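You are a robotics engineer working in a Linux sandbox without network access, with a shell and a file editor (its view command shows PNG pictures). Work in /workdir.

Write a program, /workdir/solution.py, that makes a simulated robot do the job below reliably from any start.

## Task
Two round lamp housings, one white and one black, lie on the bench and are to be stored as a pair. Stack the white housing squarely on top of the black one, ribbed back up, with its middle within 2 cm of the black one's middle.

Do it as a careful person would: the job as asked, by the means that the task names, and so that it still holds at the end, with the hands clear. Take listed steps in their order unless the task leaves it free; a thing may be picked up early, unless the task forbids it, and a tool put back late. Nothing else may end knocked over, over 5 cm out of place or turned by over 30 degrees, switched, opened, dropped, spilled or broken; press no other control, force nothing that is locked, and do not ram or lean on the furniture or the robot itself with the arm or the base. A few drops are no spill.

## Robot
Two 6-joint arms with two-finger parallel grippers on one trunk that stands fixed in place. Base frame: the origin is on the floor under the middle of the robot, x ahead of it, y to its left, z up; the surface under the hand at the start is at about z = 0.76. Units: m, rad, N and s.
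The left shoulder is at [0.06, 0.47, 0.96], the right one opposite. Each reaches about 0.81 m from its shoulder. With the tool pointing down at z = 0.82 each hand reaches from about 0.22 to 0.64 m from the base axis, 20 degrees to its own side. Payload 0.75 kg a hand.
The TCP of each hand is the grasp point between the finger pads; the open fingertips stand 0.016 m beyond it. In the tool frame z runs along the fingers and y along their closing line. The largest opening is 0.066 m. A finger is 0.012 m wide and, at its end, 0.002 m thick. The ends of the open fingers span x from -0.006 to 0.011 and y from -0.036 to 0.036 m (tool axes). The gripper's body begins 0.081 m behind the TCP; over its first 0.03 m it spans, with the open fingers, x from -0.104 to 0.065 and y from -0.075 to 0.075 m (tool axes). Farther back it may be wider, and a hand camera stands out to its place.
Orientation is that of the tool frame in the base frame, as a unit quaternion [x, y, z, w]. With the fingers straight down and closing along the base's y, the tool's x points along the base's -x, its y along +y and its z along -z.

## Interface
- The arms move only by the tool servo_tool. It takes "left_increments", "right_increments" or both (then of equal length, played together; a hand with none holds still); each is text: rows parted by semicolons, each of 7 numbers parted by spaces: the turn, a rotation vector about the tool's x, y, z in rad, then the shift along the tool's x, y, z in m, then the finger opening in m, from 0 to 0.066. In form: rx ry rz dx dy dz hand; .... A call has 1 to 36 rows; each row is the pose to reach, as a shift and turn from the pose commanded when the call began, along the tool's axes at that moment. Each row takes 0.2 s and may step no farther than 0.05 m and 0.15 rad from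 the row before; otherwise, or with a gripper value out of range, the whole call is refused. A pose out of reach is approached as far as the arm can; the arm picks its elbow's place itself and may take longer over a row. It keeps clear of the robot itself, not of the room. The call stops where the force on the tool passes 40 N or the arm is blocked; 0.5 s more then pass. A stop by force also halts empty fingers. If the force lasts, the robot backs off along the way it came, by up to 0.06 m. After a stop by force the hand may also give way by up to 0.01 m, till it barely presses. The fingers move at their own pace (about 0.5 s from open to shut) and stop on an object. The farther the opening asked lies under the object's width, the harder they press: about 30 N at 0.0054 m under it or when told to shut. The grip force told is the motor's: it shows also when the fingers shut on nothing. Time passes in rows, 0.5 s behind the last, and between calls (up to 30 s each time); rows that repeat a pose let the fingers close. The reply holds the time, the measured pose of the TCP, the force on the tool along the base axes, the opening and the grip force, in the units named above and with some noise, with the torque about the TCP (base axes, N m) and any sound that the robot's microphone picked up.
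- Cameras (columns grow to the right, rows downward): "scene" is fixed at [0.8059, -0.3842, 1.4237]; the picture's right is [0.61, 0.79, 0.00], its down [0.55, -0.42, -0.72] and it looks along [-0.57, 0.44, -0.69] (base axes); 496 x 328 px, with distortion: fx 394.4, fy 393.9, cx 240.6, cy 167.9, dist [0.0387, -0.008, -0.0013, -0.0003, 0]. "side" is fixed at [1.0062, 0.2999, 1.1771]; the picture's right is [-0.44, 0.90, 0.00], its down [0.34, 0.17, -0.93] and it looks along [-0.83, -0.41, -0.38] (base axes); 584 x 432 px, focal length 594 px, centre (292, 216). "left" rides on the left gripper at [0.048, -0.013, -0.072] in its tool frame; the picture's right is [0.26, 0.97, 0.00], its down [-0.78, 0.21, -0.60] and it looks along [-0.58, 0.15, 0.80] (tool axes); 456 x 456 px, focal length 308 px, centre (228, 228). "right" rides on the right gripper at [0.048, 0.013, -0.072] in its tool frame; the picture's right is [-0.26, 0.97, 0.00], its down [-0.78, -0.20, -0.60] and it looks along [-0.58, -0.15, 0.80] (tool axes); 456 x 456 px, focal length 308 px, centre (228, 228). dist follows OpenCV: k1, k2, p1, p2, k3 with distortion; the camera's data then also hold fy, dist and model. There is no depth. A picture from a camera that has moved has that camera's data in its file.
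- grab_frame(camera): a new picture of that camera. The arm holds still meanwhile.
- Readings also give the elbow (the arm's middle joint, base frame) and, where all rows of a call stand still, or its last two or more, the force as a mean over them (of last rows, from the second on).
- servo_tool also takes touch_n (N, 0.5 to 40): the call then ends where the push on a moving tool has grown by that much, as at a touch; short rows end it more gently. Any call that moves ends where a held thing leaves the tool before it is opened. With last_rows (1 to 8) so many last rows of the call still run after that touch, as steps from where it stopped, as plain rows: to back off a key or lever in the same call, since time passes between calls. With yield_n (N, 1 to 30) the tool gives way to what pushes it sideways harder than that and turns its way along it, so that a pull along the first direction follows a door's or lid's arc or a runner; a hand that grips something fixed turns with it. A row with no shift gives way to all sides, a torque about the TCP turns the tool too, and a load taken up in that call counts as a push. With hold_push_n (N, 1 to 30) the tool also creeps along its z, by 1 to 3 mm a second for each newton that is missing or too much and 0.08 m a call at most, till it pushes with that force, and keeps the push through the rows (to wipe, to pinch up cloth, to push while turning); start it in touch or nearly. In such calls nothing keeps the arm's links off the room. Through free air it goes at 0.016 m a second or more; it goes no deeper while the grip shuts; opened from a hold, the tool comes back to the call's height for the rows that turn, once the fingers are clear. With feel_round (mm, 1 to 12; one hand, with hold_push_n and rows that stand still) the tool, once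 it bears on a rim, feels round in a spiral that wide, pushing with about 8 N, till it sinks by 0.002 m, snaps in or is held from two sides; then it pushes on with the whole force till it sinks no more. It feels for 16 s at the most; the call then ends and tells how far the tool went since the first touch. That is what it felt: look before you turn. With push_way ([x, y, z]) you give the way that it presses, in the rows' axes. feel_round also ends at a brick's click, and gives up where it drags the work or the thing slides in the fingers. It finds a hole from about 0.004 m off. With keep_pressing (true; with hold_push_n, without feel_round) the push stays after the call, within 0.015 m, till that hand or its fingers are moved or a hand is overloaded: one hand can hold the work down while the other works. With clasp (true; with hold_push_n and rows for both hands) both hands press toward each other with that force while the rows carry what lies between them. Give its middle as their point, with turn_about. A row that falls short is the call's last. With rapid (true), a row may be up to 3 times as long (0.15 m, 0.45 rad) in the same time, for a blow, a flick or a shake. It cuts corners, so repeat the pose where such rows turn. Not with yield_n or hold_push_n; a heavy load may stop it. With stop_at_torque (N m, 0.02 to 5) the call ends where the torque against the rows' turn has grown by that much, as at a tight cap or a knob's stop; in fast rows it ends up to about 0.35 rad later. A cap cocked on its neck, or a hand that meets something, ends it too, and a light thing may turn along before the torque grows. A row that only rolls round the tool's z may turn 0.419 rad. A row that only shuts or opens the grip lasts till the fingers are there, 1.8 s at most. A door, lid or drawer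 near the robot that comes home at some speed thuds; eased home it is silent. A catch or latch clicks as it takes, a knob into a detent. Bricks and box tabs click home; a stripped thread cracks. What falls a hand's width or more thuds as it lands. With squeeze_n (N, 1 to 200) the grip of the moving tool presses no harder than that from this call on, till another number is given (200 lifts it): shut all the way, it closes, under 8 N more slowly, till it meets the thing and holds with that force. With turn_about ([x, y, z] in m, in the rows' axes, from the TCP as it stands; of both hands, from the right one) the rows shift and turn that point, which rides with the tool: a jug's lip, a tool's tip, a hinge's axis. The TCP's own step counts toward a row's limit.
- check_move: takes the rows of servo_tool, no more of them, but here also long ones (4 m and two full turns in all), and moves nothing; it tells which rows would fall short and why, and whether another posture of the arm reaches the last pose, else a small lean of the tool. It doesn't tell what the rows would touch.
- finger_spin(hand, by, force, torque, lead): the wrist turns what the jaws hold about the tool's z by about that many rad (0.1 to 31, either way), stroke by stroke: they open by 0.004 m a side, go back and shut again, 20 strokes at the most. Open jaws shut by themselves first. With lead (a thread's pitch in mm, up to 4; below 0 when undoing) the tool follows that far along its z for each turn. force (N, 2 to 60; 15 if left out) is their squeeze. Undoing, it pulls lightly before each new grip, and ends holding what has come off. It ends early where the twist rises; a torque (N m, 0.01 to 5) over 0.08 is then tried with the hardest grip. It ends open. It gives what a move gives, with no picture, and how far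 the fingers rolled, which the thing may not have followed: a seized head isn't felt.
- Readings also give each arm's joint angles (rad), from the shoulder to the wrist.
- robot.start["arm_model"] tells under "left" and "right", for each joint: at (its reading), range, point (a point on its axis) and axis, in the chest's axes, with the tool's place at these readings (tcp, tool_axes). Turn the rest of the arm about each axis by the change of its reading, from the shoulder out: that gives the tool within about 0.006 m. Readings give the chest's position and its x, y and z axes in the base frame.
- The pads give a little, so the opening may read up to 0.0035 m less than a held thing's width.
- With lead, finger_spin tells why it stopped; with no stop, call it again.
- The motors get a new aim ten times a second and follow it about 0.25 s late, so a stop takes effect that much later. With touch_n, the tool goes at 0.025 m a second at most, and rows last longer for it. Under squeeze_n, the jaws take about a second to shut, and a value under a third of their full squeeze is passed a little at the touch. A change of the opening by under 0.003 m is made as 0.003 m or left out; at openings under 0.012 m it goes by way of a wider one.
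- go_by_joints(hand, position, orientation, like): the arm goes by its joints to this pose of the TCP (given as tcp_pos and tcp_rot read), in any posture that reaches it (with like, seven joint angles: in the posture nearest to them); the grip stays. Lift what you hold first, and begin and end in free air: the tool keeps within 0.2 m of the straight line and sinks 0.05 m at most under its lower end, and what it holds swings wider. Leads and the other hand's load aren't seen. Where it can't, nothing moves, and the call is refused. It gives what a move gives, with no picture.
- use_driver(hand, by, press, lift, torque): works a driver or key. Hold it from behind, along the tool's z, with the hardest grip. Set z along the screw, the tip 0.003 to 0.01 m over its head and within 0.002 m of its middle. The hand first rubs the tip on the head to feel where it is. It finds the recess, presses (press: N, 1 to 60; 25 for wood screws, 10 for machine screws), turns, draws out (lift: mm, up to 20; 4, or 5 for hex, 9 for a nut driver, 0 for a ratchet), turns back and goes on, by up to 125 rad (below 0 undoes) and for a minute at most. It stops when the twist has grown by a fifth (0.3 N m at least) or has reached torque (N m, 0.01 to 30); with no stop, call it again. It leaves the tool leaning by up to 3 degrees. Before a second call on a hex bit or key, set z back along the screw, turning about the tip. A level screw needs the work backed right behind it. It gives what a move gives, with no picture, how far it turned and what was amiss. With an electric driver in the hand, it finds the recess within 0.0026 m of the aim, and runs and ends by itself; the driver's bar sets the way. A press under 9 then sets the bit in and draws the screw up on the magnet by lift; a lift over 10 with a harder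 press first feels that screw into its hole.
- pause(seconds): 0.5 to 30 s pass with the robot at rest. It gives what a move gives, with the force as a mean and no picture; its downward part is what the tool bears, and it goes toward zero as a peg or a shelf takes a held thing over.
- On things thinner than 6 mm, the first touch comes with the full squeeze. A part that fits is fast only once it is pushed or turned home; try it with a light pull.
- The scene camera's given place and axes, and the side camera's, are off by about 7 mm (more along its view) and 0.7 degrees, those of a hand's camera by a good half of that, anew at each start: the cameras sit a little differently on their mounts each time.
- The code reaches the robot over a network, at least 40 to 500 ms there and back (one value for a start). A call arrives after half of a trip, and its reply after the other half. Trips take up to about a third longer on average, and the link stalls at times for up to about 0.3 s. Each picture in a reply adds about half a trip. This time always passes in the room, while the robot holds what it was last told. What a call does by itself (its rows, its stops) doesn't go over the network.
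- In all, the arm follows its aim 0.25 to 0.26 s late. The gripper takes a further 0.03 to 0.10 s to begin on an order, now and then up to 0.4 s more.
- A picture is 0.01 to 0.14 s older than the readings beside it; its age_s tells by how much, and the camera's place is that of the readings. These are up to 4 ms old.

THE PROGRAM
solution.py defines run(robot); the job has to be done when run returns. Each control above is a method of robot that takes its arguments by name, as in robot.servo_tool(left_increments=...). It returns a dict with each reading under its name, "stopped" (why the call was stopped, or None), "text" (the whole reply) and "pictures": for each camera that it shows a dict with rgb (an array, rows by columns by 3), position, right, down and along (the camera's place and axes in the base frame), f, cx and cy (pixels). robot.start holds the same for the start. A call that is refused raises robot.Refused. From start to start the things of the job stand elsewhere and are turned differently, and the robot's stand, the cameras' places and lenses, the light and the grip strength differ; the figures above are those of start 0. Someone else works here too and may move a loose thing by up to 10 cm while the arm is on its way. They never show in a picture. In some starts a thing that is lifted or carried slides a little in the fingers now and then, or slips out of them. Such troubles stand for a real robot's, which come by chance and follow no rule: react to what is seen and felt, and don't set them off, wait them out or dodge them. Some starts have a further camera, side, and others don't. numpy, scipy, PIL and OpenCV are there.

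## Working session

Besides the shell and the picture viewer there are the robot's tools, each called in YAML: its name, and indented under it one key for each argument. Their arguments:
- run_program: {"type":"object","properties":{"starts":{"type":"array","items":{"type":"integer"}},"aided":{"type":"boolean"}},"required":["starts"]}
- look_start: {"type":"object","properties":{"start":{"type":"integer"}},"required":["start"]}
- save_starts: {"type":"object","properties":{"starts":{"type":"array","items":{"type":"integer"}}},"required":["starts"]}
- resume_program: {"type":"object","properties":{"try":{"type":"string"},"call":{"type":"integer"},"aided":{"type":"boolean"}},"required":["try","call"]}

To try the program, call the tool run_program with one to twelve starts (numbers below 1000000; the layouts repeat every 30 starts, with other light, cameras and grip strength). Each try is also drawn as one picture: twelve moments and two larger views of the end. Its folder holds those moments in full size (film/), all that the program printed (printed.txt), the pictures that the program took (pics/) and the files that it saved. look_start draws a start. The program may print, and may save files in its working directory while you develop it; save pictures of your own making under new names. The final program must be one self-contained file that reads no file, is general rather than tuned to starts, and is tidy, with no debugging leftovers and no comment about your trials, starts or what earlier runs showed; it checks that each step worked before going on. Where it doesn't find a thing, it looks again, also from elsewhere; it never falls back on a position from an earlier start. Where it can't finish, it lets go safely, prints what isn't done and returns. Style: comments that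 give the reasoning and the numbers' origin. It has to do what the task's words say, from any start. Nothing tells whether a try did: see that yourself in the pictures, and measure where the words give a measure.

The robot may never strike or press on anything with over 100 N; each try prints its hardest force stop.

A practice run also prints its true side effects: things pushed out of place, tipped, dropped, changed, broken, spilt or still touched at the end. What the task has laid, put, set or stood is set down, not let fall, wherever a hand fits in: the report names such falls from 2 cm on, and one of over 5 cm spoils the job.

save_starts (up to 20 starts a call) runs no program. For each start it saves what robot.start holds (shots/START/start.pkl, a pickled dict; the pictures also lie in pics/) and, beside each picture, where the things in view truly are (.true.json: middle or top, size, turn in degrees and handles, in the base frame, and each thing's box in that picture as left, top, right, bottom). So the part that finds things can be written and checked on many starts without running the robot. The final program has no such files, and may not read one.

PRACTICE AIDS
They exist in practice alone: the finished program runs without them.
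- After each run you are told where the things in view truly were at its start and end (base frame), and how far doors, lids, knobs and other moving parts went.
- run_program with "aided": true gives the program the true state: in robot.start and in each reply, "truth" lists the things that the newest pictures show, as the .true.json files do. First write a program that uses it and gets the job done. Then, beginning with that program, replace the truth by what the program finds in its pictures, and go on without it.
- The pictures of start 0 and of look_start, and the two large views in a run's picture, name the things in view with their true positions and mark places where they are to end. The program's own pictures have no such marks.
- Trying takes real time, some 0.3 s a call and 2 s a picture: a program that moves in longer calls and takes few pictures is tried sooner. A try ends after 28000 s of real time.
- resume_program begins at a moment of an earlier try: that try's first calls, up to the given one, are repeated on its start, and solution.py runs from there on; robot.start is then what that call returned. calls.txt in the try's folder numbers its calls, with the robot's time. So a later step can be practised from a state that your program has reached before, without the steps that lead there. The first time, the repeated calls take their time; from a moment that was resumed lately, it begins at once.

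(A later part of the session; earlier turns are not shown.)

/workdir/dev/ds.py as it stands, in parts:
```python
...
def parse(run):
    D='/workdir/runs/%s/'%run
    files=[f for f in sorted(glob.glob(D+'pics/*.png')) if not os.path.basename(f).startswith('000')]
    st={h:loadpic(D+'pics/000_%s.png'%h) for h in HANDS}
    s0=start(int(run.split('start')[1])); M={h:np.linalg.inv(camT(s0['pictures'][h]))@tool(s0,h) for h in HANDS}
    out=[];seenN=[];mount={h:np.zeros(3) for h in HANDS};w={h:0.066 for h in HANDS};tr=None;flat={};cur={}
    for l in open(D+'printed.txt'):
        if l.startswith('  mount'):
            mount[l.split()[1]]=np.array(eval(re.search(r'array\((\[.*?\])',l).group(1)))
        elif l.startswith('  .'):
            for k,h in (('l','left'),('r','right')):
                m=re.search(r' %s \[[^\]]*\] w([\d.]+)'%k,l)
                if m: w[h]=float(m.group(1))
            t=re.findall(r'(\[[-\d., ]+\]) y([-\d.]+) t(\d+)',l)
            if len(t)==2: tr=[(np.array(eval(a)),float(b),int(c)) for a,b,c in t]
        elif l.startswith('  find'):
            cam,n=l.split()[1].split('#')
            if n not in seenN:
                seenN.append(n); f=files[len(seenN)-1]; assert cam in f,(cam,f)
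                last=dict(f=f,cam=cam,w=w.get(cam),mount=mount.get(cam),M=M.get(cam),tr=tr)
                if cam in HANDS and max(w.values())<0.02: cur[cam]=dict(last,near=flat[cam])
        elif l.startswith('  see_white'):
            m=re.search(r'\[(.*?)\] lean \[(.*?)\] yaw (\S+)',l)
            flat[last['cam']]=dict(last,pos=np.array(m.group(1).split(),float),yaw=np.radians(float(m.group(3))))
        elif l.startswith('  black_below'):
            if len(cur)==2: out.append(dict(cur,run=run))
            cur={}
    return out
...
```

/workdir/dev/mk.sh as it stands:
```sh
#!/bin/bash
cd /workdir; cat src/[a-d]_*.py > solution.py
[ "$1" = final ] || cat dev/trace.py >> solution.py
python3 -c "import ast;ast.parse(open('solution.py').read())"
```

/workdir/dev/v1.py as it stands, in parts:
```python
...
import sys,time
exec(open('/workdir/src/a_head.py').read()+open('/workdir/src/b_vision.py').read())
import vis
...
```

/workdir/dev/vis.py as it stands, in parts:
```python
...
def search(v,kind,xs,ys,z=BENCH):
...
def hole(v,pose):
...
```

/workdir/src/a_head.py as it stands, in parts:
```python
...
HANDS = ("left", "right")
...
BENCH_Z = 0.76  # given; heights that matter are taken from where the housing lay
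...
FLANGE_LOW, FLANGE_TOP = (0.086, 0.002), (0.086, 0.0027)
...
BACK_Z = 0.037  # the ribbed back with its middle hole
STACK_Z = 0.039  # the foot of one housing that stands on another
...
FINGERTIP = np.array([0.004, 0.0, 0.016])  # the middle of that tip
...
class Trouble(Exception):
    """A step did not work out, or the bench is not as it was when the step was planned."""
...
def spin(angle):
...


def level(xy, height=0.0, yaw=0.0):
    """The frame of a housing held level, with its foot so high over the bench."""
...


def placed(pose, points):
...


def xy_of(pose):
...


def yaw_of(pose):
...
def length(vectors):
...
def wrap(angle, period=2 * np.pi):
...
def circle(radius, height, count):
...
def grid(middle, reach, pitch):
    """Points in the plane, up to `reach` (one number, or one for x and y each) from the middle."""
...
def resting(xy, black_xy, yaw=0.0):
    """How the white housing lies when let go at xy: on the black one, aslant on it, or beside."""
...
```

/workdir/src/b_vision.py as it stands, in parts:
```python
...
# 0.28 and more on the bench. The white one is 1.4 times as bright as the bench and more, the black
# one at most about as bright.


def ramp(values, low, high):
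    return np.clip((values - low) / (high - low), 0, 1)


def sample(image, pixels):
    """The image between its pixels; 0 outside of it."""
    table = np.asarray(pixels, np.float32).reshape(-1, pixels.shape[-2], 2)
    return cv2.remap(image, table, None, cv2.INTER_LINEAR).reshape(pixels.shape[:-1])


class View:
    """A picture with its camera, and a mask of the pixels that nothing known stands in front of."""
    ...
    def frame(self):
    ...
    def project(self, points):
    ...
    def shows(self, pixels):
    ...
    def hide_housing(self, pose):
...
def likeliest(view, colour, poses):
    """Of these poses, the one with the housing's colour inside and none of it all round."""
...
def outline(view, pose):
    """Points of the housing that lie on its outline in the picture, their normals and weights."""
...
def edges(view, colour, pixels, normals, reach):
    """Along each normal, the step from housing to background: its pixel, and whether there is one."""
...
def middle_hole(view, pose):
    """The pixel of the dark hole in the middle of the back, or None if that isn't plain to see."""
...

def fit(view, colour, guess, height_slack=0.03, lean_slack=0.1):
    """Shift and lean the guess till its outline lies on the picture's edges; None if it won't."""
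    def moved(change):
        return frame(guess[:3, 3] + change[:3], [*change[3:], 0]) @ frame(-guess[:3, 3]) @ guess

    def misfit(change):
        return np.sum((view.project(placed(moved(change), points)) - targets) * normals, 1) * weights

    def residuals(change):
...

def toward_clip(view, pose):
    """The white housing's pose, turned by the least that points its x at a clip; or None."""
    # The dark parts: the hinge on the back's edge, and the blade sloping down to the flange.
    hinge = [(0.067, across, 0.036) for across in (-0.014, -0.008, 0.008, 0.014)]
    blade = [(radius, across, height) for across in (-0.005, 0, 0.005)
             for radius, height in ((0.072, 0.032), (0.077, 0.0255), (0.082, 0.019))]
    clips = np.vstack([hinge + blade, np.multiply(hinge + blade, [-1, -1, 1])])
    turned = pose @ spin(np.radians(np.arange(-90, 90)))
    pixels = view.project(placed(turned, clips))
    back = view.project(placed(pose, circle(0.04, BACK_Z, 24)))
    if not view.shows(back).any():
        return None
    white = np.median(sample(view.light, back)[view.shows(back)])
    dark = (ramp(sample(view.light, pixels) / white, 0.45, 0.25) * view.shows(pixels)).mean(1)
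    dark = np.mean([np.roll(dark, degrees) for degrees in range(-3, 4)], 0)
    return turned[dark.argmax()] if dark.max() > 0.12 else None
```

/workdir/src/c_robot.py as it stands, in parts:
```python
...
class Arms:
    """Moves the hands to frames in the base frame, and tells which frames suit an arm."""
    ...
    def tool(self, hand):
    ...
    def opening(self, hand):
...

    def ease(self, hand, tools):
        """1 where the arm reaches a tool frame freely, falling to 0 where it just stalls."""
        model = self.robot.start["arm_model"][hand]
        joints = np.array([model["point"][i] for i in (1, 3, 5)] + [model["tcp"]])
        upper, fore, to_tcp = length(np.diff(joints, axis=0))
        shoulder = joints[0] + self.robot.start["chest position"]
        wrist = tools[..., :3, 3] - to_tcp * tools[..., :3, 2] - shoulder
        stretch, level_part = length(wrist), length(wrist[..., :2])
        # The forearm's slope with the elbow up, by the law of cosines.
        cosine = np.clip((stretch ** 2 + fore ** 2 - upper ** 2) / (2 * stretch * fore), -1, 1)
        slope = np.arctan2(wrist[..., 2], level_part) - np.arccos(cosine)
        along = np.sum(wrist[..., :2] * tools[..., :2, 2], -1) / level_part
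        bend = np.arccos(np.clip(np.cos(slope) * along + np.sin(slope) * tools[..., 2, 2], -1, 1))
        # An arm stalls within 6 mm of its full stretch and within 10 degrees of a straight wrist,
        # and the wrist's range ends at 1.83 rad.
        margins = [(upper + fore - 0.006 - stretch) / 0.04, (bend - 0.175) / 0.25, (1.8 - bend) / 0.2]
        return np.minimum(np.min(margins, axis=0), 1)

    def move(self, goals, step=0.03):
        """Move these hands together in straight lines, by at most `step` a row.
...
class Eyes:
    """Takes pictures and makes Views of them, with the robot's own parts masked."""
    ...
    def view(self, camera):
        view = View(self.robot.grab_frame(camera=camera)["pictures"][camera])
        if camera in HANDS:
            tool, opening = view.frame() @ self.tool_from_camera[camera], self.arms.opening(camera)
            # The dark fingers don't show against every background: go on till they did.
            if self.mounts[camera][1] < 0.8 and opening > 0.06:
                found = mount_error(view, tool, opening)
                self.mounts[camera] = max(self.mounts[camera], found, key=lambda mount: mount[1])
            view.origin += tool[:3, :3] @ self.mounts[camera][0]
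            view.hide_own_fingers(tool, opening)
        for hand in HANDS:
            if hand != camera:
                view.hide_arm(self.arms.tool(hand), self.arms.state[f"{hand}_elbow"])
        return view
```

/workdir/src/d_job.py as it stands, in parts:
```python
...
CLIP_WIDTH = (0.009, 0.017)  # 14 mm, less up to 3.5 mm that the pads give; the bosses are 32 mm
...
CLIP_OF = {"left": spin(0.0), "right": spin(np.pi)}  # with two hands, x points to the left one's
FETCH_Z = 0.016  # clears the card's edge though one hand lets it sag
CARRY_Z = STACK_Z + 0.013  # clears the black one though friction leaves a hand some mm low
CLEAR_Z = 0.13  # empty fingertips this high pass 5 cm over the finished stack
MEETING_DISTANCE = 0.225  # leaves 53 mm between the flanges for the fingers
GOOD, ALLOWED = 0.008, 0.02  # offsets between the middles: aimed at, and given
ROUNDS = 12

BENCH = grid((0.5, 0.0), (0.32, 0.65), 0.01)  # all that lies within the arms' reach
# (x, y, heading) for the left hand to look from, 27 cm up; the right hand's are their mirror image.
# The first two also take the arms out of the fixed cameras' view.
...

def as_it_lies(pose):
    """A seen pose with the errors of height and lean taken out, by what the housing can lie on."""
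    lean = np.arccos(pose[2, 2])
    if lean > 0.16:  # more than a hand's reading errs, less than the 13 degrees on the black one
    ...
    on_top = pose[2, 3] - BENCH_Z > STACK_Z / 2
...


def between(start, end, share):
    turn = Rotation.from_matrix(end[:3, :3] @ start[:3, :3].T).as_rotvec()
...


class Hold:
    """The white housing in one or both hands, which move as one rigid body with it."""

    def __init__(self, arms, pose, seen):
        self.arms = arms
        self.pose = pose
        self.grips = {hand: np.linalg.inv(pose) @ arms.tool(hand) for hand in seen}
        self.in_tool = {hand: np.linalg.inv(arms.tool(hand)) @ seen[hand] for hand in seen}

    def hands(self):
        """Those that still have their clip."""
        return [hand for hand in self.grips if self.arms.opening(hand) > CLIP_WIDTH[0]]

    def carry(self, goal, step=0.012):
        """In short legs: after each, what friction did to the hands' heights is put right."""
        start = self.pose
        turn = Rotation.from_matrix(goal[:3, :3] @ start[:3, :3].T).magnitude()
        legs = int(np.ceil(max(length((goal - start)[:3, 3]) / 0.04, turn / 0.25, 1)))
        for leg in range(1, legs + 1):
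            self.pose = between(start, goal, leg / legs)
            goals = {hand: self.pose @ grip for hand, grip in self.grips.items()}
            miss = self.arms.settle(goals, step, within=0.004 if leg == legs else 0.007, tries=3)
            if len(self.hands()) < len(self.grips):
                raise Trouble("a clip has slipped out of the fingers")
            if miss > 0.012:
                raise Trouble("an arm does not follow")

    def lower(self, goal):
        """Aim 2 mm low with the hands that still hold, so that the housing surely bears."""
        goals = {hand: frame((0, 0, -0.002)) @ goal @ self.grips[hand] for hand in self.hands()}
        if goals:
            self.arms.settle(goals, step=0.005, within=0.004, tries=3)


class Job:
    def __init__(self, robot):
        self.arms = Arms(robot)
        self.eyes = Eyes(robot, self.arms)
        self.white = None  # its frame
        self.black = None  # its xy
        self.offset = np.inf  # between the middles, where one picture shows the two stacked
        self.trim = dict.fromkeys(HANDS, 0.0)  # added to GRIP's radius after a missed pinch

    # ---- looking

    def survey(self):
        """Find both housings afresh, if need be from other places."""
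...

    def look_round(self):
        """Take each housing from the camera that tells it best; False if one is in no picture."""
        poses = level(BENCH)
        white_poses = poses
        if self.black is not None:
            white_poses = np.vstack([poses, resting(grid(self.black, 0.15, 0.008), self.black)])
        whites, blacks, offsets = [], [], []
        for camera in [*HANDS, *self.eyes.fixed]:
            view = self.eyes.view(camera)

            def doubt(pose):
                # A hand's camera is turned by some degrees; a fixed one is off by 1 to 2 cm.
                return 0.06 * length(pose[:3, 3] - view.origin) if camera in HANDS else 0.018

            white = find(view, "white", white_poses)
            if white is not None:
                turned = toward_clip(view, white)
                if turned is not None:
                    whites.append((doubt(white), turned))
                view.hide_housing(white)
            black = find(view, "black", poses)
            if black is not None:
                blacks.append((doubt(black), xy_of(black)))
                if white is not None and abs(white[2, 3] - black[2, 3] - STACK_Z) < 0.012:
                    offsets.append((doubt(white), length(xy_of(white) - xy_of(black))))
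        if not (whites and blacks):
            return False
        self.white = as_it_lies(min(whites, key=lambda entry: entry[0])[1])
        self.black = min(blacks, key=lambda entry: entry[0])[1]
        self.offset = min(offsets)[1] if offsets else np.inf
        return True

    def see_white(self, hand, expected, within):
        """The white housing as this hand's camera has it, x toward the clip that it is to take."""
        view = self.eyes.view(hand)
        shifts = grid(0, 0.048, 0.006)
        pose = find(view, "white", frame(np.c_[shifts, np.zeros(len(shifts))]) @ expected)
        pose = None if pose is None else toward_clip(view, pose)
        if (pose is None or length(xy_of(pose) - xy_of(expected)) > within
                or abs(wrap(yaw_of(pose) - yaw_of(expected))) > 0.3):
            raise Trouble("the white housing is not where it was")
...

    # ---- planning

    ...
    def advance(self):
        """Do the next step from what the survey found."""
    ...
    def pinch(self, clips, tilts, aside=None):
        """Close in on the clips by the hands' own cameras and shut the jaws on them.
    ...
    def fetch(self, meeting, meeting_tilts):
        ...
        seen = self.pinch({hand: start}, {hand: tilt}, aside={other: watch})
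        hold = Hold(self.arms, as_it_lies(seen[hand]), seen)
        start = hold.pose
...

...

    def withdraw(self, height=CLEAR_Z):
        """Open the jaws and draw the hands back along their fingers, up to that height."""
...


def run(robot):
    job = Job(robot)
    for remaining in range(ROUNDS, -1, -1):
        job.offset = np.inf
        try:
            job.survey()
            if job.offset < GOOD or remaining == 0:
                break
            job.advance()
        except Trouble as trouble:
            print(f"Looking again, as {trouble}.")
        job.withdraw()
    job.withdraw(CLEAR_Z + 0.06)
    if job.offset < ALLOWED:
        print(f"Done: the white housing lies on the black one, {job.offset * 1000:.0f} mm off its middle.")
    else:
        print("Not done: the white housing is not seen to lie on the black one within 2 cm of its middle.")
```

```bash
cd /workdir && cp -r src src_v1 && python3 - <<'E'
p='src/b_vision.py'; s=open(p).read()
a=s.index('def fit(view'); b=s.index('def toward_clip')
s=s[:a]+'''class Match:
    """What a picture shows within `reach` of the outline of a housing that lies about at `pose`."""

    def __init__(self, view, colour, pose, reach):
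        self.view, self.pose = view, pose
        points, normals, weights = outline(view, pose)
        pixels = view.project(placed(pose, points))
        targets, found = edges(view, colour, pixels, normals, max(3, round(reach * view.scale(pose))))
        self.points, self.targets = points[found], targets[found]
        self.normals = normals[found] * weights[found, None]
        self.shown = view.shows(pixels).sum()
        self.hole = middle_hole(view, pose) if reach < 0.01 else None

    def misfit(self, pose):
        """By how many pixels a housing at that pose misses each edge point, and the hole."""
        parts = [np.sum((self.view.project(placed(pose, self.points)) - self.targets) * self.normals, 1)]
        if self.hole is not None:
            # The hole tells height from distance, so it counts as much as six edge points.
            parts += 6 * [self.view.project(placed(pose, [[0, 0, BACK_Z]]))[0] - self.hole]
        return np.concatenate(parts)

    def confirmed(self):
        """The number of edge points within a pixel, or 0.6 mm, of the outline."""
        near = max(1, 0.0006 * self.view.scale(self.pose))
        return np.sum(np.abs(self.misfit(self.pose)[:len(self.points)]) < near)


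def nudged(pose, change):
    """The pose shifted by change[:3] and leant about the base's x and y by change[3:]."""
    return frame(pose[:3, 3] + change[:3], [*change[3:], 0]) @ frame(-pose[:3, 3]) @ pose


def best_changes(residuals, start, outlier):
    """Changes for `nudged` that make the residuals least; those over `outlier` count for little."""
    scale = np.resize([0.01, 0.01, 0.01, 0.1, 0.1], len(start))
    return least_squares(residuals, start, loss="cauchy", f_scale=outlier, x_scale=scale).x


def fit(view, colour, guess):
    """Shift and lean the guess till its outline lies on the picture's edges: a Match, or None."""
    change = np.zeros(5)
    for reach in (0.02, 0.012, 0.006, 0.004, 0.003):  # from a rough guess to the nearest edges
        match = Match(view, colour, nudged(guess, change), reach)
        if len(match.points) < 12:
            return None
        change = best_changes(lambda trial: np.r_[match.misfit(nudged(guess, trial)), trial[2:] / SLACK],
                              change, max(0.6, reach * view.scale(guess) / 8))
    match.pose = nudged(guess, change)
    return match if match.confirmed() >= max(16, 0.5 * match.shown) else None


def find(view, colour, poses):
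    """Look for a housing at all these poses: a Match, or None."""
    pose, score = likeliest(view, colour, poses)
    return fit(view, colour, pose) if score > 0.2 else None


def white_from_black(pairs):
    """The white housing's frame in the black one's, from (white, black) Matches of some pictures.

    The black one lies flat, so it tells each camera's true place and lean, whatever the readings
    say. Two hands' cameras that face each other give this frame to 0.5 mm and 0.7 degrees.
    """
    white, black = pairs[0]
    guess = np.linalg.inv(black.pose) @ white.pose @ spin(-yaw_of(white.pose))

    def residuals(changes):
        shared, *own = changes.reshape(-1, 5)
        parts = []
        for (white, black), change in zip(pairs, own):
            below = nudged(black.pose, change)
            above = below @ nudged(guess, shared) @ spin(yaw_of(white.pose))
            parts += [black.misfit(below), white.misfit(above), change[2:] / SLACK]
        return np.concatenate(parts)

    changes = np.zeros(5 + 5 * len(pairs))
    for outlier in (4, 0.6):
        changes = best_changes(residuals, changes, outlier)
    return nudged(guess, changes[:5])


'''+s[b:]
s=s.replace('''    table = np.asarray(pixels, np.float32)''','''    if pixels.size == 0:
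        return np.zeros(pixels.shape[:-1])
    table = np.asarray(pixels, np.float32)''')
s=s.replace('''# one at most about as bright.

''','''# one at most about as bright.

# A fitted height or lean may stray this far from its guess at the price of one pixel's misfit.
SLACK = np.array([0.03, 0.1, 0.1])

''')
open(p,'w').write(s)

p='src/d_job.py'; s=open(p).read()
a=s.index('def as_it_lies'); b=s.index('def between')
s=s[:a]+s[b:]
a=s.index('class Hold'); b=s.index('class Job')
s=s[:a]+'''class Hold:
    """The white housing in one or both hands, which move as one rigid body with it.

    Only the housing's error is made up for, never a single hand's: two arms that each chase their
    own goal wind each other up, and jump when the jaws open.
    """

    def __init__(self, arms, pose, seen):
        self.arms = arms
        self.hands = list(seen)
        # As each hand's own camera has it, with that hand's errors.
        self.seen = {hand: np.linalg.inv(arms.tool(hand)) @ seen[hand] for hand in seen}
        self.correct(pose)

    def correct(self, pose):
        """Take the housing to be at this pose now."""
        self.grips = {hand: np.linalg.inv(pose) @ self.arms.tool(hand) for hand in self.hands}

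    def holding(self):
        return [hand for hand in self.hands if self.arms.opening(hand) > CLIP_WIDTH[0]]

    def pose(self):
        """Where the hands' readings put the housing."""
        # A clip gives on its hinge. With marks so near the fingertips, the slope from clip to clip
        # is taken from two hands' heights and hardly from their own pitch.
        marks = FINGERTIP + [[0, -0.03, 0], [0, 0.03, 0], [0, 0, -0.01]]
        own, now = (np.vstack([placed(frame_of(hand), marks) for hand in self.holding() or self.hands])
                    for frame_of in (self.grips.get, self.arms.tool))
        turn = Rotation.align_vectors(now - now.mean(0), own - own.mean(0))[0]
        return frame(now.mean(0), turn.as_rotvec()) @ frame(-own.mean(0))

    def toward(self, goal, step):
        """One move toward the goal; gives by how much the housing's rim then misses it."""
        holding = self.holding()
        motion = goal @ np.linalg.inv(self.pose())
        self.arms.move({hand: motion @ self.arms.tool(hand) for hand in self.hands}, step)
        if self.holding() != holding:
            raise Trouble("a clip has slipped out of the fingers")
        return length(placed(goal - self.pose(), circle(*FLANGE_LOW, 8))).max()

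    def carry(self, goal, step=0.012, leg=0.04):
        """In short legs: after each, what friction did to the height is put right."""
        start = self.pose()
        turn = Rotation.from_matrix(goal[:3, :3] @ start[:3, :3].T).magnitude()
        legs = int(np.ceil(max(length((goal - start)[:3, 3]) / leg, turn / 0.25, 1)))
        for share in np.arange(1, legs + 1) / legs:
            for _ in range(4):
                miss = self.toward(between(start, goal, share), step)
                if miss < 0.007:
                    break
            if miss > 0.015:
                raise Trouble("an arm does not follow")

    def lower(self, goal, step):
        """Sink to the goal by `step` a move, keeping over it.

        Friction holds a shoulder for up to 25 mm of its aim, and each for another stretch. In small
        steps the arm that starts first waits for the other, and the housing stays level.
        """
        above = (self.pose() - goal)[2, 3]
        spare = 4  # moves at the goal's height, to get within 0.8 mm of its middle
        for _ in range(int((max(above, 0) + 0.03) / step) + spare):
            self.toward(frame((0, 0, max(above - step, 0))) @ goal, step=0.008)
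            *aside, above = (self.pose() - goal)[:3, 3]
            if above < 0.001 or all(self.arms.bears(hand) for hand in self.holding()):
                spare -= 1
                if length(aside) < 0.0008 or spare == 0:
                    return


'''+s[b:]

a=s.index('    def look_round'); b=s.index('    # ---- planning')
s=s[:a]+'''    def look_round(self):
        """Take each housing from the camera that tells it best; False if one is in no picture."""
        white_poses = level(BENCH)
        if self.black is not None:
            white_poses = np.vstack([white_poses, resting(grid(self.black, 0.15, 0.008), self.black),
                                     level(self.black) @ ASKEW])
        whites, blacks, pairs = [], [], []
        for camera in [*HANDS, *self.eyes.fixed]:
            view = self.eyes.view(camera)

            def doubt(match):
                # A hand's camera is turned by some degrees; a fixed one is off by 1 to 2 cm.
                error = 0.06 * length(match.pose[:3, 3] - view.origin) if camera in HANDS else 0.018
                return error * (match.shown / match.confirmed()) ** 2

            white = find(view, "white", white_poses)
            if white is not None:
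                turned = toward_clip(view, white.pose)
                if turned is not None:
                    whites.append((doubt(white), turned))
                view.hide_housing(white.pose)
            black = find(view, "black", level(BENCH))
            if black is not None:
                blacks.append((doubt(black), xy_of(black.pose)))
                if white is not None:
                    pairs.append((white, black))
        if blacks:
            self.black = min(blacks, key=lambda entry: entry[0])[1]
        if not (whites and blacks):
            return False
        white = min(whites, key=lambda entry: entry[0])[1]
        if length(xy_of(white) - self.black) > 2 * FLANGE_TOP[0]:
            self.white = level(xy_of(white), 0, yaw_of(white))
        elif pairs:
            self.white = level(self.black) @ white_from_black(pairs) @ spin(yaw_of(white))
        else:
            return False
        return True

    def see_white(self, hand, expected, within):
        """The white housing as this hand's camera has it, x toward the clip that it is to take."""
        view = self.eyes.view(hand)
        match = find(view, "white", around(expected, 0.048))
        pose = None if match is None else toward_clip(view, match.pose)
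        if (pose is None or length(xy_of(pose) - xy_of(expected)) > within
                or abs(wrap(yaw_of(pose) - yaw_of(expected))) > 0.3):
            raise Trouble("the white housing is not where it was")
        return pose

    def check_black(self, hand):
        black = find(self.eyes.view(hand), "black", around(level(self.black), 0.048))
        if black is None or length(xy_of(black.pose) - self.black) > 0.035:
            raise Trouble("the black housing is not where it was")

    def sight(self, hold):
        """Find the black housing below the held one. Gives the held one's frame in its frame."""
        held = hold.pose()
        for cameras in (HANDS, self.eyes.fixed):
            pairs = []
            for camera, view in [(camera, self.eyes.view(camera)) for camera in cameras]:
                if camera in hold.hands:
                    white = fit(view, "white", self.arms.tool(camera) @ hold.seen[camera])
                else:
                    white = find(view, "white", around(held, 0.048))
                if white is not None:
                    view.hide_housing(white.pose)
                    black = find(view, "black", around(level(xy_of(white.pose)), 0.15))
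                    if black is not None:
                        pairs.append((white, black))
            if pairs:
                relative = white_from_black(pairs)
                self.black = xy_of(held) - xy_of(relative)
                if len(pairs) > 1:  # one picture alone tells height and lean worse than the readings
                    hold.correct(level(self.black) @ relative @ spin(yaw_of(held)))
                return relative
        raise Trouble("the black housing is not to be seen below the white one")

'''+s[b:]

a=s.index('        hold = Hold(self.arms, as_it_lies(seen[hand]), seen)'); b=s.index('    def withdraw')
s=s[:a]+'''        hold = Hold(self.arms, level(xy_of(seen[hand]), 0, yaw_of(seen[hand])), seen)
        start = hold.pose()
        # The far side sags by 1 to 3 degrees, so it is raised by that much.
        raised = frame((0, 0, FETCH_Z), (0, 0.04, 0))
        try:
            hold.carry(start @ raised, step=0.005)
            parts = int(np.ceil(length(xy_of(end) - xy_of(start)) / 0.12))
            for share in np.linspace(0, 1, parts + 1)[1:]:
                self.check_black(other)
                hold.carry(between(start, end, share) @ raised)
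        finally:
            self.set_down(hold)

    def stack(self, white, tilts):
        """Both hands lift the white housing, centre it over the black one and set it down."""
        print("Stacking with both hands.")
        seen = self.pinch({hand: white @ CLIP_OF[hand] for hand in HANDS}, tilts)
        origin, yaw = np.mean([xy_of(pose) for pose in seen.values()], axis=0), yaw_of(white)
        hold = Hold(self.arms, frame((*(origin - xy_of(white)), 0)) @ white, seen)
        try:
            hold.carry(level(origin, CARRY_Z, yaw), step=0.008, leg=0.02)
            hold.carry(level(self.black, CARRY_Z, yaw))
            self.seat(hold, yaw)
        except Trouble:
            try:
                if hold.holding():
                    hold.carry(level(origin, CARRY_Z, yaw))
            finally:
                self.set_down(hold)
            raise

    def seat(self, hold, yaw):
        """Look and correct by turns, till the white housing sits in the middle of the black one."""
        for _ in range(12):
            relative = self.sight(hold)
            offset, gap = length(xy_of(relative)), relative[2, 3] - STACK_Z
            if offset < CENTRED and gap < 0.0015:
                return
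            if offset > 0.008 or (offset > 2 * CENTRED and gap < 0.002):
                hold.carry(level(xy_of(hold.pose()), CARRY_Z, yaw), step=0.008, leg=0.005)
                hold.carry(level(self.black, CARRY_Z, yaw))
            else:
                hold.lower(level(self.black, STACK_Z + (0.004 if gap > 0.006 else -0.001), yaw), 0.0025)
        if offset > ALLOWED:
            raise Trouble("the white housing does not come over the black one")
        hold.lower(level(self.black, STACK_Z, yaw), 0.0025)

    def set_down(self, hold):
        """Lower the housing where it is, onto whatever is below."""
        if hold.holding():
            pose = hold.pose()
            hold.lower(resting(xy_of(pose), self.black, yaw_of(pose)), 0.005)

'''+s[b:]

s=s.replace('''        self.offset = np.inf  # between the middles, where one picture shows the two stacked
''','')
s=s.replace('''    # ---- looking
''','''    def result(self):
        """As last seen: the offset between the middles (infinite unless stacked), and the lean."""
        stacked = abs(self.white[2, 3] - BENCH_Z - STACK_Z) < 0.012
        offset = length(xy_of(self.white) - self.black) if stacked else np.inf
        return offset, np.arccos(min(self.white[2, 2], 1))

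    # ---- looking
''')
a=s.index('def run(robot)')
s=s[:a]+'''def run(robot):
    job = Job(robot)
    for remaining in range(ROUNDS, -1, -1):
        offset = lean = np.inf
        try:
            job.survey()
            offset, lean = job.result()
            if (offset < ALLOWED / 2 and lean < FLAT) or remaining == 0:
                break
            job.advance()
        except Trouble as trouble:
            print(f"Looking again, as {trouble}.")
        job.withdraw()
    job.withdraw(CLEAR_Z + 0.06)
    if offset < ALLOWED:
        print(f"{'Done' if lean < FLAT else 'Not square'}: the white housing lies on the black one, "
              f"{offset * 1000:.0f} mm off its middle and {np.degrees(lean):.0f} degrees off level.")
    else:
        print("Not done: the white housing is not seen to lie on the black one within 2 cm of its middle.")
'''
s=s.replace('''GOOD, ALLOWED = 0.008, 0.02  # offsets between the middles: aimed at, and given
''','''ALLOWED = 0.02  # the offset between the middles that the task gives
# The white housing is hollow, and its rim (radius 70 mm) just spans the black one's back (67 mm).
# It bears on the two hinges alone and tips off them from 2.5 mm on. So aim at half of that.
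CENTRED = 0.0012
FLAT = np.radians(2.5)  # three times what the cameras' measure of the lean scatters by
''')
s=s.replace('''# (x, y, heading)''','''# The white housing on top of the black one but off its hinges, in the black one's frame.
ASKEW = np.vstack([frame(np.insert(grid(0, 0.032, 0.008), 2, STACK_Z - 0.003, axis=1), lean)
                   for angle in (0.17, 0.35) for lean in circle(angle, 0, 8)])
# (x, y, heading)''')
s=s.replace('''def between(start''','''def around(pose, reach):
    """That pose shifted over the bench, up to `reach` each way."""
    return frame(np.insert(grid(0, reach, 0.006), 2, 0, axis=1)) @ pose


def between(start''')
open(p,'w').write(s)

p='src/c_robot.py'; s=open(p).read()
s=s.replace('''    def ease(self''','''    def bears(self, hand):
        """Whether something pushes that hand up; friction alone reads as up to 7 N."""
        return self.state[f"{hand}_ft_force"][2] > 10

    def ease(self''')
s=s.replace('''        view = View(self.robot.grab_frame(camera=camera)["pictures"][camera])
''','''        reply = self.robot.grab_frame(camera=camera)
        self.arms.state = {**self.arms.state, **reply}  # the joints creep while they stand
        view = View(reply["pictures"][camera])
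''')
open(p,'w').write(s)
E
cat > dev/trace.py <<'E'


# ======== development tracing (not part of the final file)
import pickle, builtins
np.set_printoptions(precision=4, suppress=True, linewidth=220)
_F=open('trace.txt','w')
def _p(*a): builtins.print(*a,file=_F,flush=True)
def print(*a): builtins.print(*a); _p(*a)
def _d(p):
    if p is None: return 'None'
    return '%s lean %s yaw %.0f'%(p[:3,3].round(4),np.degrees([-p[1,2],p[0,2]]).round(1),np.degrees(yaw_of(p)))
def _truth(st):
    H=[t for t in st.get('truth',[]) if 'yaw' in t]
    s=' '.join('%s y%s t%s'%(t['centre'],t['yaw'],t['tilt']) for t in H)
    if len(H)==2: s+=' d%s'%((np.array(H[0]['centre'])-H[1]['centre'])*1000).round().astype(int)
    return s
_N=[0]; _LOG=[]
_play=Arms.play
def play(self,changes,shares):
    _N[0]+=1
    try: _play(self,changes,shares)
    finally:
        st=self.state
        _p('  .%d t=%.1f'%(_N[0],st['time']),' | '.join('%s %s w%.4f g%.0f F%s'%(h[0],np.array(st[h+'_tcp_pos']),st[h+'_width'],st[h+'_grasp_force'],np.round(st[h+'_ft_force']).astype(int)) for h in changes),_truth(st),st['stopped'] or '', [l for l in st['text'].split('\n') if 'sound' in l.lower() or 'hear' in l.lower()] or '')
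        _LOG.append((changes,{k:v for k,v in self.state.items() if k!='pictures'}))
        pickle.dump(({k:v for k,v in self.robot.start.items() if k!='pictures'},_LOG),open('log.pkl','wb'))
Arms.play=play
_view=Eyes.view
def view(self,c):
    _N[0]+=1
    m=self.mounts.get(c); v=_view(self,c); v.name='%s#%d'%(c,_N[0])
    if c in HANDS and m is not self.mounts[c]: _p('  mount',c,self.mounts[c])
    return v
Eyes.view=view
_fit=fit
def fit(v,col,g):
    r=_fit(v,col,g); _p('  fit',v.name,col,'None from '+_d(g) if r is None else _d(r.pose)+' %d/%d'%(r.confirmed(),r.shown)); return r
_wfb=white_from_black
def white_from_black(pairs):
    r=_wfb(pairs); _p('  rel',len(pairs),(r[:3,3]*1000).round(1),np.degrees([-r[1,2],r[0,2]]).round(1)); return r
_settle=Arms.settle
def settle(self,goals,*a,**k):
    m=_settle(self,goals,*a,**k)
    if m>0.004: _p('  miss',{h:((g-self.tool(h))[:3,3]*1000).round(1) for h,g in goals.items()})
    return m
Arms.settle=settle
def _wrap(cls,name,fmt):
    f=getattr(cls,name)
    def g(self,*a,**k):
        r=f(self,*a,**k); _p(' ',name,fmt(self,r,a)); return r
    setattr(cls,name,g)
_wrap(Job,'look_round',lambda s,r,a:(r,_d(s.white),s.black,_truth(s.arms.state)))
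_wrap(Job,'see_white',lambda s,r,a:_d(r))
_wrap(Job,'sight',lambda s,r,a:('t=%.1f'%s.arms.state['time'],_truth(s.arms.state)))
_wrap(Job,'plan_stacking',lambda s,r,a:(round(r[0],2),_d(r[1]),np.degrees(list(r[2].values())).round()))
_wrap(Job,'plan_fetch',lambda s,r,a:(r[0],round(np.degrees(r[1])),_d(r[2])))
_wrap(Hold,'toward',lambda s,r,a:('off %s lean %s'%(((s.pose()-a[0])[:3,3]*1000).round(1),np.degrees([-s.pose()[1,2],s.pose()[0,2]]).round(1))))
E
dev/mk.sh && cat dev/v1.py
```

```text
from util import *
import sys,time
exec(open('/workdir/src/a_head.py').read()+open('/workdir/src/b_vision.py').read())
import vis
def tool(st,h):
    return frame(st[h+'_tcp_pos'],Rotation.from_quat(st[h+'_tcp_rot']).as_rotvec())
P=level(grid((0.5,0),(0.3,0.6),0.01))
for s in range(30):
    st=start(s); tw,tb=truth(s); line='%2d'%s
    for cam in ('scene','side','left','right'):
        t0=time.time()
        def mk():
            v=View(st['pictures'][cam])
            if cam in HANDS:
                T=tool(st,cam); sh,g=mount_error(v,T,st[cam+'_width']); v.origin+=T[:3,:3]@sh; v.hide_own_fingers(T,st[cam+'_width'])
                o=vis.calibrate(st['pictures'][cam],T[:3,3],T[:3,:3],st[cam+'_width'])
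                d=np.linalg.norm(v.axes.T@o[0]-T[:3,:3]@sh)
                if d>0.0007 or g<0.7: print('   cal',s,cam,sh,g,d,o[2])
            for h in HANDS:
                if h!=cam: v.hide_arm(tool(st,h),np.array(st[h+'_elbow']))
            return v
        v=mk(); line+=' |'+cam[:2]
        for col,t in (('white',tw),('black',tb)):
            p,sc=likeliest(v,col,P); o=find(v,col,P)
            if o is None: line+=' %s -- %.2f/%3d      '%(col[0],sc,1000*length(xy_of(p)-t['centre'][:2])); continue
            line+=' %s %.2f %.2f %3d,%3d'%(col[0],sc,o.share,1000*length(xy_of(o.pose)-t['centre'][:2]),1000*(o.pose[2,3]-0.76))
            if col=='white':
                c=toward_clip(v,o.pose); line+=' y%4s'%('--' if c is None else '%d'%np.degrees(wrap(yaw_of(c)-np.radians(t['yaw']),np.pi)))
                v.hide_housing(o.pose)
    print(line)
print(time.time()-t0)
```

run_program:
  starts: [12,1,17]
  aided: true

```text
start 12: the program ran to its end; ended at 255 s after 214 calls; force stops 0; side effects: none; picture: runs/010_start12/film.png
truly, at the start (base frame, m): downlight housing middle [0.518, 0.172, 0.781], turned 140.0 degrees; downlight housing middle [0.451, -0.13, 0.78], turned -77.0 degrees; spring clip middle [0.433, -0.053, 0.783], turned to -0.0 degrees (shut 0.0, open 145.0); spring clip middle [0.469, -0.207, 0.783], turned to -0.0 degrees (shut 0.0, open 145.0)
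truly, at the end (base frame, m): downlight housing middle [0.437, -0.114, 0.819], turned 96.0 degrees; downlight housing middle [0.442, -0.113, 0.78], turned -76.0 degrees; spring clip middle [0.446, -0.193, 0.822], turned to -0.0 degrees (shut 0.0, open 145.0); spring clip middle [0.461, -0.19, 0.783], turned to -0.0 degrees (shut 0.0, open 145.0); spring clip middle [0.429, -0.036, 0.822], turned to -0.0 degrees (shut 0.0, open 145.0); spring clip middle [0.423, -0.036, 0.783], turned to -0.0 degrees (shut 0.0, open 145.0)
truly, parts that move: spring clip turns from 0 (shut) to 145 (open) degrees: -0 at the start, -0 to -0 on the way, -0 at the end; spring clip turns from 0 (shut) to 145 (open) degrees: -0 at the start, -0 to -0 on the way, -0 at the end; spring clip turns from 0 (shut) to 145 (open) degrees: -0 at the start, -0 to -0 on the way, 0 at the end; spring clip turns from 0 (shut) to 145 (open) degrees: -0 at the start, -0 to -0 on the way, -0 at the end; spring clip turns from 0 (shut) to 145 (open) degrees: -0 at the start, -0 to -0 on the way, -0 at the end; spring clip turns from 0 (shut) to 145 (open) degrees: -0 at the start, -0 to -0 on the way, -0 at the end; spring clip turns from 0 (shut) to 145 (open) degrees: -0 at the start, -0 to -0 on the way, -0 at the end; spring clip turns from 0 (shut) to 145 (open) degrees: -0 at the start, -0 to -0 on the way, -0 at the end
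Fetching the white housing with the left hand.
Stacking with both hands.
Stacking with both hands.
Done: the white housing lies on the black one, 5 mm off its middle and 0 degrees off level.

start 1: the program ran to its end; ended at 844 s after 778 calls; force stops 0; side effects: housing was pushed out of place; picture: runs/010_start1/film.png
truly, at the start (base frame, m): downlight housing middle [0.518, 0.172, 0.781], turned 140.0 degrees; downlight housing middle [0.352, -0.109, 0.78], turned 3.0 degrees; spring clip middle [0.273, -0.113, 0.783], turned to -0.0 degrees (shut 0.0, open 145.0); spring clip middle [0.458, 0.223, 0.785], turned to -0.0 degrees (shut 0.0, open 145.0); spring clip middle [0.431, -0.105, 0.783], turned to -0.0 degrees (shut 0.0, open 145.0); spring clip middle [0.579, 0.121, 0.783], turned to -0.0 degrees (shut 0.0, open 145.0)
truly, at the end (base frame, m): downlight housing middle [0.284, -0.112, 0.819], turned 90.0 degrees; downlight housing middle [0.285, -0.112, 0.78], turned 14.0 degrees; spring clip middle [0.284, -0.191, 0.822], turned to -0.0 degrees (shut 0.0, open 145.0); spring clip middle [0.285, -0.032, 0.822], turned to -0.0 degrees (shut 0.0, open 145.0); spring clip middle [0.208, -0.132, 0.783], turned to -0.0 degrees (shut 0.0, open 145.0); spring clip middle [0.361, -0.093, 0.783], turned to -0.0 degrees (shut 0.0, open 145.0)
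truly, parts that move: spring clip turns from 0 (shut) to 145 (open) degrees: -0 at the start, -0 to -0 on the way, -0 at the end; spring clip turns from 0 (shut) to 145 (open) degrees: -0 at the start, -0 to -0 on the way, -0 at the end; spring clip turns from 0 (shut) to 145 (open) degrees: -0 at the start, -0 to -0 on the way, -0 at the end; spring clip turns from 0 (shut) to 145 (open) degrees: -0 at the start, -0 to -0 on the way, -0 at the end; spring clip turns from 0 (shut) to 145 (open) degrees: 0 at the start, 0 to 0 on the way, 0 at the end; spring clip turns from 0 (shut) to 145 (open) degrees: -0 at the start, -0 to -0 on the way, -0 at the end; spring clip turns from 0 (shut) to 145 (open) degrees: -0 at the start, -0 to -0 on the way, -0 at the end; spring clip turns from 0 (shut) to 145 (open) degrees: -0 at the start, -0 to -0 on the way, -0 at the end
Fetching the white housing with the left hand.
Stacking with both hands.
Looking again, as the fingers have missed the clip.
Stacking with both hands.
Stacking with both hands.
Stacking with both hands.
Looking again, as the white housing is not where it was.
Stacking with both hands.
Looking again, as the white housing is not where it was.
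Stacking with both hands.
Stacking with both hands.
Stacking with both hands.
Stacking with both hands.
Stacking with both hands.
Stacking with both hands.
Done: the white housing lies on the black one, 0 mm off its middle and 1 degrees off level.

start 17: the program ran to its end; ended at 465 s after 397 calls; force stops 2, the hardest at 46 N; side effects: housing was pushed out of place; picture: runs/010_start17/film.png
truly, at the start (base frame, m): downlight housing middle [0.468, 0.422, 0.781], turned 140.0 degrees; downlight housing middle [0.331, -0.067, 0.78], turned 179.0 degrees; spring clip middle [0.252, -0.066, 0.783], turned to -0.0 degrees (shut 0.0, open 145.0); spring clip middle [0.41, -0.068, 0.783], turned to -0.0 degrees (shut 0.0, open 145.0); spring clip middle [0.408, 0.473, 0.785], turned to -0.0 degrees (shut 0.0, open 145.0); spring clip middle [0.529, 0.371, 0.783], turned to -0.0 degrees (shut 0.0, open 145.0)
truly, at the end (base frame, m): downlight housing middle [0.331, -0.039, 0.819], turned 77.0 degrees; downlight housing middle [0.332, -0.039, 0.78], turned -144.0 degrees; spring clip middle [0.349, 0.039, 0.822], turned to -0.0 degrees (shut 0.0, open 145.0); spring clip middle [0.314, -0.116, 0.822], turned to -0.0 degrees (shut 0.0, open 145.0); spring clip middle [0.396, 0.008, 0.783], turned to -0.0 degrees (shut 0.0, open 145.0); spring clip middle [0.268, -0.085, 0.783], turned to -0.0 degrees (shut 0.0, open 145.0); polybag middle [0.375, -0.446, 0.76]
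truly, parts that move: spring clip turns from 0 (shut) to 145 (open) degrees: -0 at the start, -0 to -0 on the way, -0 at the end; spring clip turns from 0 (shut) to 145 (open) degrees: -0 at the start, -0 to -0 on the way, -0 at the end; spring clip turns from 0 (shut) to 145 (open) degrees: -0 at the start, -0 to -0 on the way, -0 at the end; spring clip turns from 0 (shut) to 145 (open) degrees: -0 at the start, -0 to -0 on the way, -0 at the end; spring clip turns from 0 (shut) to 145 (open) degrees: -0 at the start, -0 to -0 on the way, -0 at the end; spring clip turns from 0 (shut) to 145 (open) degrees: -0 at the start, -0 to -0 on the way, -0 at the end; spring clip turns from 0 (shut) to 145 (open) degrees: -0 at the start, -0 to -0 on the way, -0 at the end; spring clip turns from 0 (shut) to 145 (open) degrees: -0 at the start, -0 to -0 on the way, -0 at the end
Fetching the white housing with the left hand.
Stacking with both hands.
Looking again, as a move was stopped: stopped in row 3 (right hand): the held thing left the tool; the commanded pose is now the measured one.
Stacking with both hands.
Looking again, as the fingers do not get down beside the clip.
Stacking with both hands.
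Looking again, as a move was stopped: stopped in row 2 (right hand): the held thing left the tool; the commanded pose is now the measured one.
Stacking with both hands.
Looking again, as a move was stopped: stopped in row 5 (right hand): the held thing left the tool; the commanded pose is now the measured one.
While letting go, a move was stopped: stopped in row 1 (right hand): the force on the tool passed its limit at 40 N (the readings are from after the stop); the commanded pose is now the measured one.
Stacking with both hands.
Looking again, as a move was stopped: stopped in row 2 (left hand): the force on the tool passed its limit at 46 N (the readings are from after the stop); the commanded pose is now the measured one.
Stacking with both hands.
Looking again, as the fingers do not get down beside the clip.
Stacking with both hands.
Done: the white housing lies on the black one, 0 mm off its middle and 1 degrees off level.
```

```bash
cd /workdir && cat > dev/tr.py <<'E'
import sys,re
# compact view of a trace: tr.py run from to
L=open('/workdir/runs/%s/trace.txt'%sys.argv[1]).read().split('\n'); a,b=float(sys.argv[2]),float(sys.argv[3]); t=0; out=[]
for l in L:
    m=re.search(r't=([\d.]+)',l)
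    if m: t=float(m.group(1))
    if not a<=t<=b or l.startswith('  fit') and len(sys.argv)<5 or l.startswith('  plan') and len(sys.argv)<5: continue
    if l.startswith('  .'):
        F=re.findall(r'w0\.(\d+) g\d+ F\[(.*?)\]',l); T=re.findall(r'(\[[-\d., ]+\]) y([-\d.]+) t(\d+)',l); d=re.search(r' d(\[.*?\])(.*)',l)
        l='%.0f %s'%(t,' '.join('%s:%s'%(w[1:3],','.join(f.split())) for w,f in F))
        if len(T)==2: l+=' d%s t%s B%s %s'%(','.join(d.group(1)[1:-1].split()),T[0][2],T[1][0].replace(' ','').replace('0.','').rsplit(',',1)[0][1:],d.group(2).strip()[:60])
        out.append(l)
    elif l.startswith('  toward'): out[-1]+=re.sub(r' +',' ',l).replace('toward ','')
    elif l.startswith('  sight'): pass
    else: out.append(re.sub(r' +',' ',l))
print('\n'.join(out))
E
python3 dev/tr.py 010_start12 55 150
```

```text
56 65:-6,2,5 65:-15,-16,4 d-12,219,1 t0 B451,-13 
57 65:-13,6,5 65:6,6,3 d-12,219,1 t0 B451,-13 
59 65:-10,4,4 65:8,6,1 d-12,219,1 t0 B451,-13 
60 65:-5,2,3 65:-12,-12,0 d-12,219,1 t0 B451,-13 
 miss {'left': array([ 0.1, -0.5, 1.6]), 'right': array([1.7, 0.9, 4. ])}
62 12:-4,2,3 12:-13,-13,0 d-12,218,2 t0 B451,-13 
64 12:3,-4,-11 12:14,15,-8 d-16,219,4 t1 B451,-13  off [ -4.1 1. -15.1] lean [0.7 0.8]
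65 12:0,-3,-10 12:20,20,-8 d-14,218,17 t1 B451,-13  off [-2.2 -0.5 -1.6] lean [0.4 0.7]
67 12:0,-5,-11 12:13,16,-7 d-13,218,36 t0 B451,-13  off [-0.6 -0.3 -0.1] lean [-0.1 0.1]
68 12:-3,-3,-11 12:21,23,-4 d-13,219,54 t0 B451,-13  off [-0.8 0.5 0. ] lean [-0.2 -0.1]
70 12:-15,8,2 12:18,18,-3 d-8,184,64 t4 B451,-13  off [ 3.9 1.6 11. ] lean [ 3.8 -0.6]
72 12:4,-1,6 12:-15,-16,-1 d-7,179,64 t4 B451,-13  off [ 5.9 -3.8 11. ] lean [-3.3 -1.7]
73 12:-4,4,3 12:4,3,3 d-12,184,54 t3 B451,-13  off [0.1 1.8 1.2] lean [-1.7 -0.3]
75 12:-12,8,4 12:17,15,-5 d-17,157,42 t6 B452,-139  off [ -6. 2.6 -10.7] lean [4.8 1.7]
76 12:4,-4,3 12:0,-2,-9 d-11,155,51 t2 B453,-142  off [ 1.9 -4.1 -0.7] lean [1.3 0.2]
78 12:-12,10,3 12:18,15,-5 d-14,128,52 t1 B453,-142  off [-1.9 4.3 -0. ] lean [-0.9 -0.1]
80 12:-16,12,2 12:17,14,-6 d-11,87,52 t1 B453,-142  off [1. 0.1 0.7] lean [-1. -0.1]
82 12:-16,13,2 12:16,10,-5 d-10,49,51 t0 B453,-142  off [ 0.2 -0.8 -0.4] lean [-0.6 -0. ]
83 12:-18,17,2 12:17,9,-6 d-10,13,52 t0 B453,-142  off [0.3 0.2 1. ] lean [-0.2 -0. ]
 rel 2 [-9.7 11.7 53. ] [-0.5 0. ]
86 12:-16,16,2 12:16,9,-6 d-10,13,51 t0 B453,-142  off [-0. -0. -0.1] lean [-0.1 -0.3]
87 12:-19,19,2 12:-7,-1,-4 d0,0,54 t2 B453,-142  off [-0. -0.2 2.9] lean [-1.9 -0.5]
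 rel 2 [ 0.6 -1.2 54.3] [-2.2 -0.9]
90 12:-18,20,2 12:-6,-1,1 d3,1,57 t3 B453,-142  off [3.1 0.5 5.3] lean [-2.4 -1. ]
91 12:-20,21,2 12:3,3,5 d1,-1,56 t1 B453,-142  off [ 0.8 -0.3 1.1] lean [-0.5 0. ]
92 12:-19,20,2 12:2,2,3 d0,-2,53 t0 B453,-142  off [-0.2 -0.7 -0.2] lean [ 0. -0.1]
94 12:4,-6,5 12:-2,1,4 d0,-2,52 t1 B453,-142  off [-0.5 -0.9 1. ] lean [0.7 0.2]
95 12:6,-8,4 12:-10,-5,3 d-1,-2,47 t1 B453,-142  off [-1.1 -0.9 -1.6] lean [-0.5 0. ]
96 12:-14,14,2 12:-4,0,4 d0,0,45 t0 B453,-142  off [-0.1 0.8 -0. ] lean [-0. 0.1]
97 12:-18,17,2 12:-5,-1,4 d0,0,43 t1 B453,-142  off [-0. 1.3 -0.3] lean [-0.3 0. ]
98 12:-21,20,2 12:4,3,3 d1,0,42 t0 B453,-142  off [ 0.7 0.8 -0.6] lean [ 0. -0.]
100 12:-17,19,2 12:4,3,3 d1,-1,42 t0 B453,-142  off [ 0.2 0. -1. ] lean [0.3 0.1]
 rel 2 [ 0.8 -1.6 42.2] [-0.2 0.1]
102 12:14,-16,5 12:-6,-1,3 d0,-2,40 t1 B453,-142  off [ 0.8 -2.7 0.8] lean [-0.6 -0.1]
103 12:9,-11,2 12:2,-1,6 d1,-2,39 t0 B453,-142  off [ 1.5 -2. 1.6] lean [-0.1 -0.3]
104 12:18,-22,5 12:2,-3,6 d1,-2,39 t1 B453,-141  off [ 1.1 -1.3 1.1] lean [ 0.3 -0.2]
106 12:20,-22,4 12:3,-3,5 d1,-2,38 t1 B452,-139  off [-0. 0.4 -0.1] lean [0.9 0.2]
 rel 2 [ 0.8 -1.9 38.9] [0.5 0.3]
108 12:20,-23,5 12:4,-2,5 d1,-3,37 t2 B451,-136  off [-0.2 -0.1 0.3] lean [0.5 0.2]
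 rel 2 [ 0.8 -2. 38.8] [0.6 0.2]
110 12:20,-23,5 12:-1,-4,5 d1,-2,37 t2 B45,-135  off [-0.1 -0.4 0.4] lean [0.8 0.1]
 rel 2 [ 0.7 -2. 38.7] [0.7 0.1]
112 12:20,-23,6 12:4,-2,6 d1,-3,37 t2 B449,-133  off [ 0.2 -0.7 0.4] lean [ 0.6 -0. ]
 rel 2 [ 0.8 -2.2 37.5] [1.7 0.2]
115 12:16,-22,5 12:1,-4,3 d1,-3,37 t2 B447,-13  off [-1. 0.5 -0.9] lean [1.4 0.1]
116 12:12,-17,7 12:0,-4,-1 d0,-3,38 t1 B447,-13  off [-1.5 -0.1 -0.8] lean [1. 0.3]
117 12:13,-16,6 12:-6,-6,-1 d1,-2,38 t1 B447,-13  off [-0.9 -0.4 -0.1] lean [ 0.5 -0. ]
118 12:-1,-3,6 12:-11,-6,-1 d1,-2,40 t0 B448,-129  off [0.1 0.9 1.3] lean [-0.4 0.2]
120 12:2,-2,8 12:-3,-4,1 d1,-2,40 t0 B448,-129  off [0.2 0.8 1.3] lean [-0.5 0.2]
121 12:0,-1,8 12:2,-1,4 d2,-1,40 t0 B448,-129  off [1.2 1.2 1.3] lean [-0.7 -0.4]
122 12:-17,16,7 12:10,2,8 d2,-1,39 t0 B448,-129  off [1. 1.8 0.7] lean [-0.1 -0.3]
 rel 2 [ 2. -1.2 39.8] [ 0. -0.1]
124 12:6,-5,10 12:12,1,9 d2,-1,39 t0 B448,-129  off [ 2.2 -1.2 1.7] lean [ 0.1 -0.2]
126 12:15,-15,9 12:14,3,9 d2,-1,39 t0 B448,-129  off [ 2.2 -1.1 1.6] lean [-0. -0.3]
127 12:19,-19,7 12:14,1,10 d2,-1,39 t0 B448,-129  off [ 2.1 -0.9 1.6] lean [ 0. -0.5]
128 12:18,-19,8 12:7,-1,10 d1,-1,39 t0 B448,-129  off [ 1.7 -0.4 2. ] lean [-0.1 -0.4]
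129 12:16,-16,9 12:8,-1,10 d1,0,39 t0 B448,-129  off [ 1.4 -0.1 2. ] lean [-0.1 -0.3]
131 12:8,-8,9 12:13,0,14 d0,0,39 t0 B448,-129  off [0.4 0.6 1.7] lean [-0.2 -0.1]
132 12:5,-4,11 12:14,0,18 d0,0,39 t0 B448,-129  off [0.2 0.7 1.7] lean [-0.2 -0.1]
 rel 2 [ 0.2 0.5 39.7] [ 0.1 -0.1]
135 65:-6,6,4 65:2,-1,11 d16,5,39 t12 B448,-129 
138 65:15,-14,-6 65:1,1,-9 d24,15,31 t22 B447,-129 
139 65:16,-15,-5 65:1,1,-8 d24,15,31 t22 B447,-129 
 rel 1 [16.9 15.8 36.2] [-9.8 18.3]
 look_round (True, '[ 0.4671 -0.1184 0.7962] lean [-9.8 18.3] yaw -83', array([ 0.4502, -0.1342]), '[0.471, -0.114, 0.811] y90.0 t22 [0.447, -0.129, 0.78] y-78.0 t0 d[24 15 31]')
Stacking with both hands.
144 65:-24,15,1 65:-26,-12,-5 d24,15,31 t22 B447,-129 
145 65:-25,15,1 65:-27,-11,-3 d24,15,31 t22 B447,-129 
 see_white [ 0.4659 -0.1189 0.795 ] lean [-9.4 20.6] yaw 92
 see_white [ 0.4624 -0.1231 0.7909] lean [-11. 21.5] yaw -90
147 65:-26,18,4 65:24,10,-4 d24,15,31 t22 B447,-129 
148 65:-13,11,4 65:24,11,-3 d24,15,31 t22 B447,-129 
 see_white [ 0.4661 -0.1189 0.7943] lean [-10.8 20.5] yaw 93
 see_white [ 0.4629 -0.1218 0.7898] lean [-10.6 21.5] yaw -89
```

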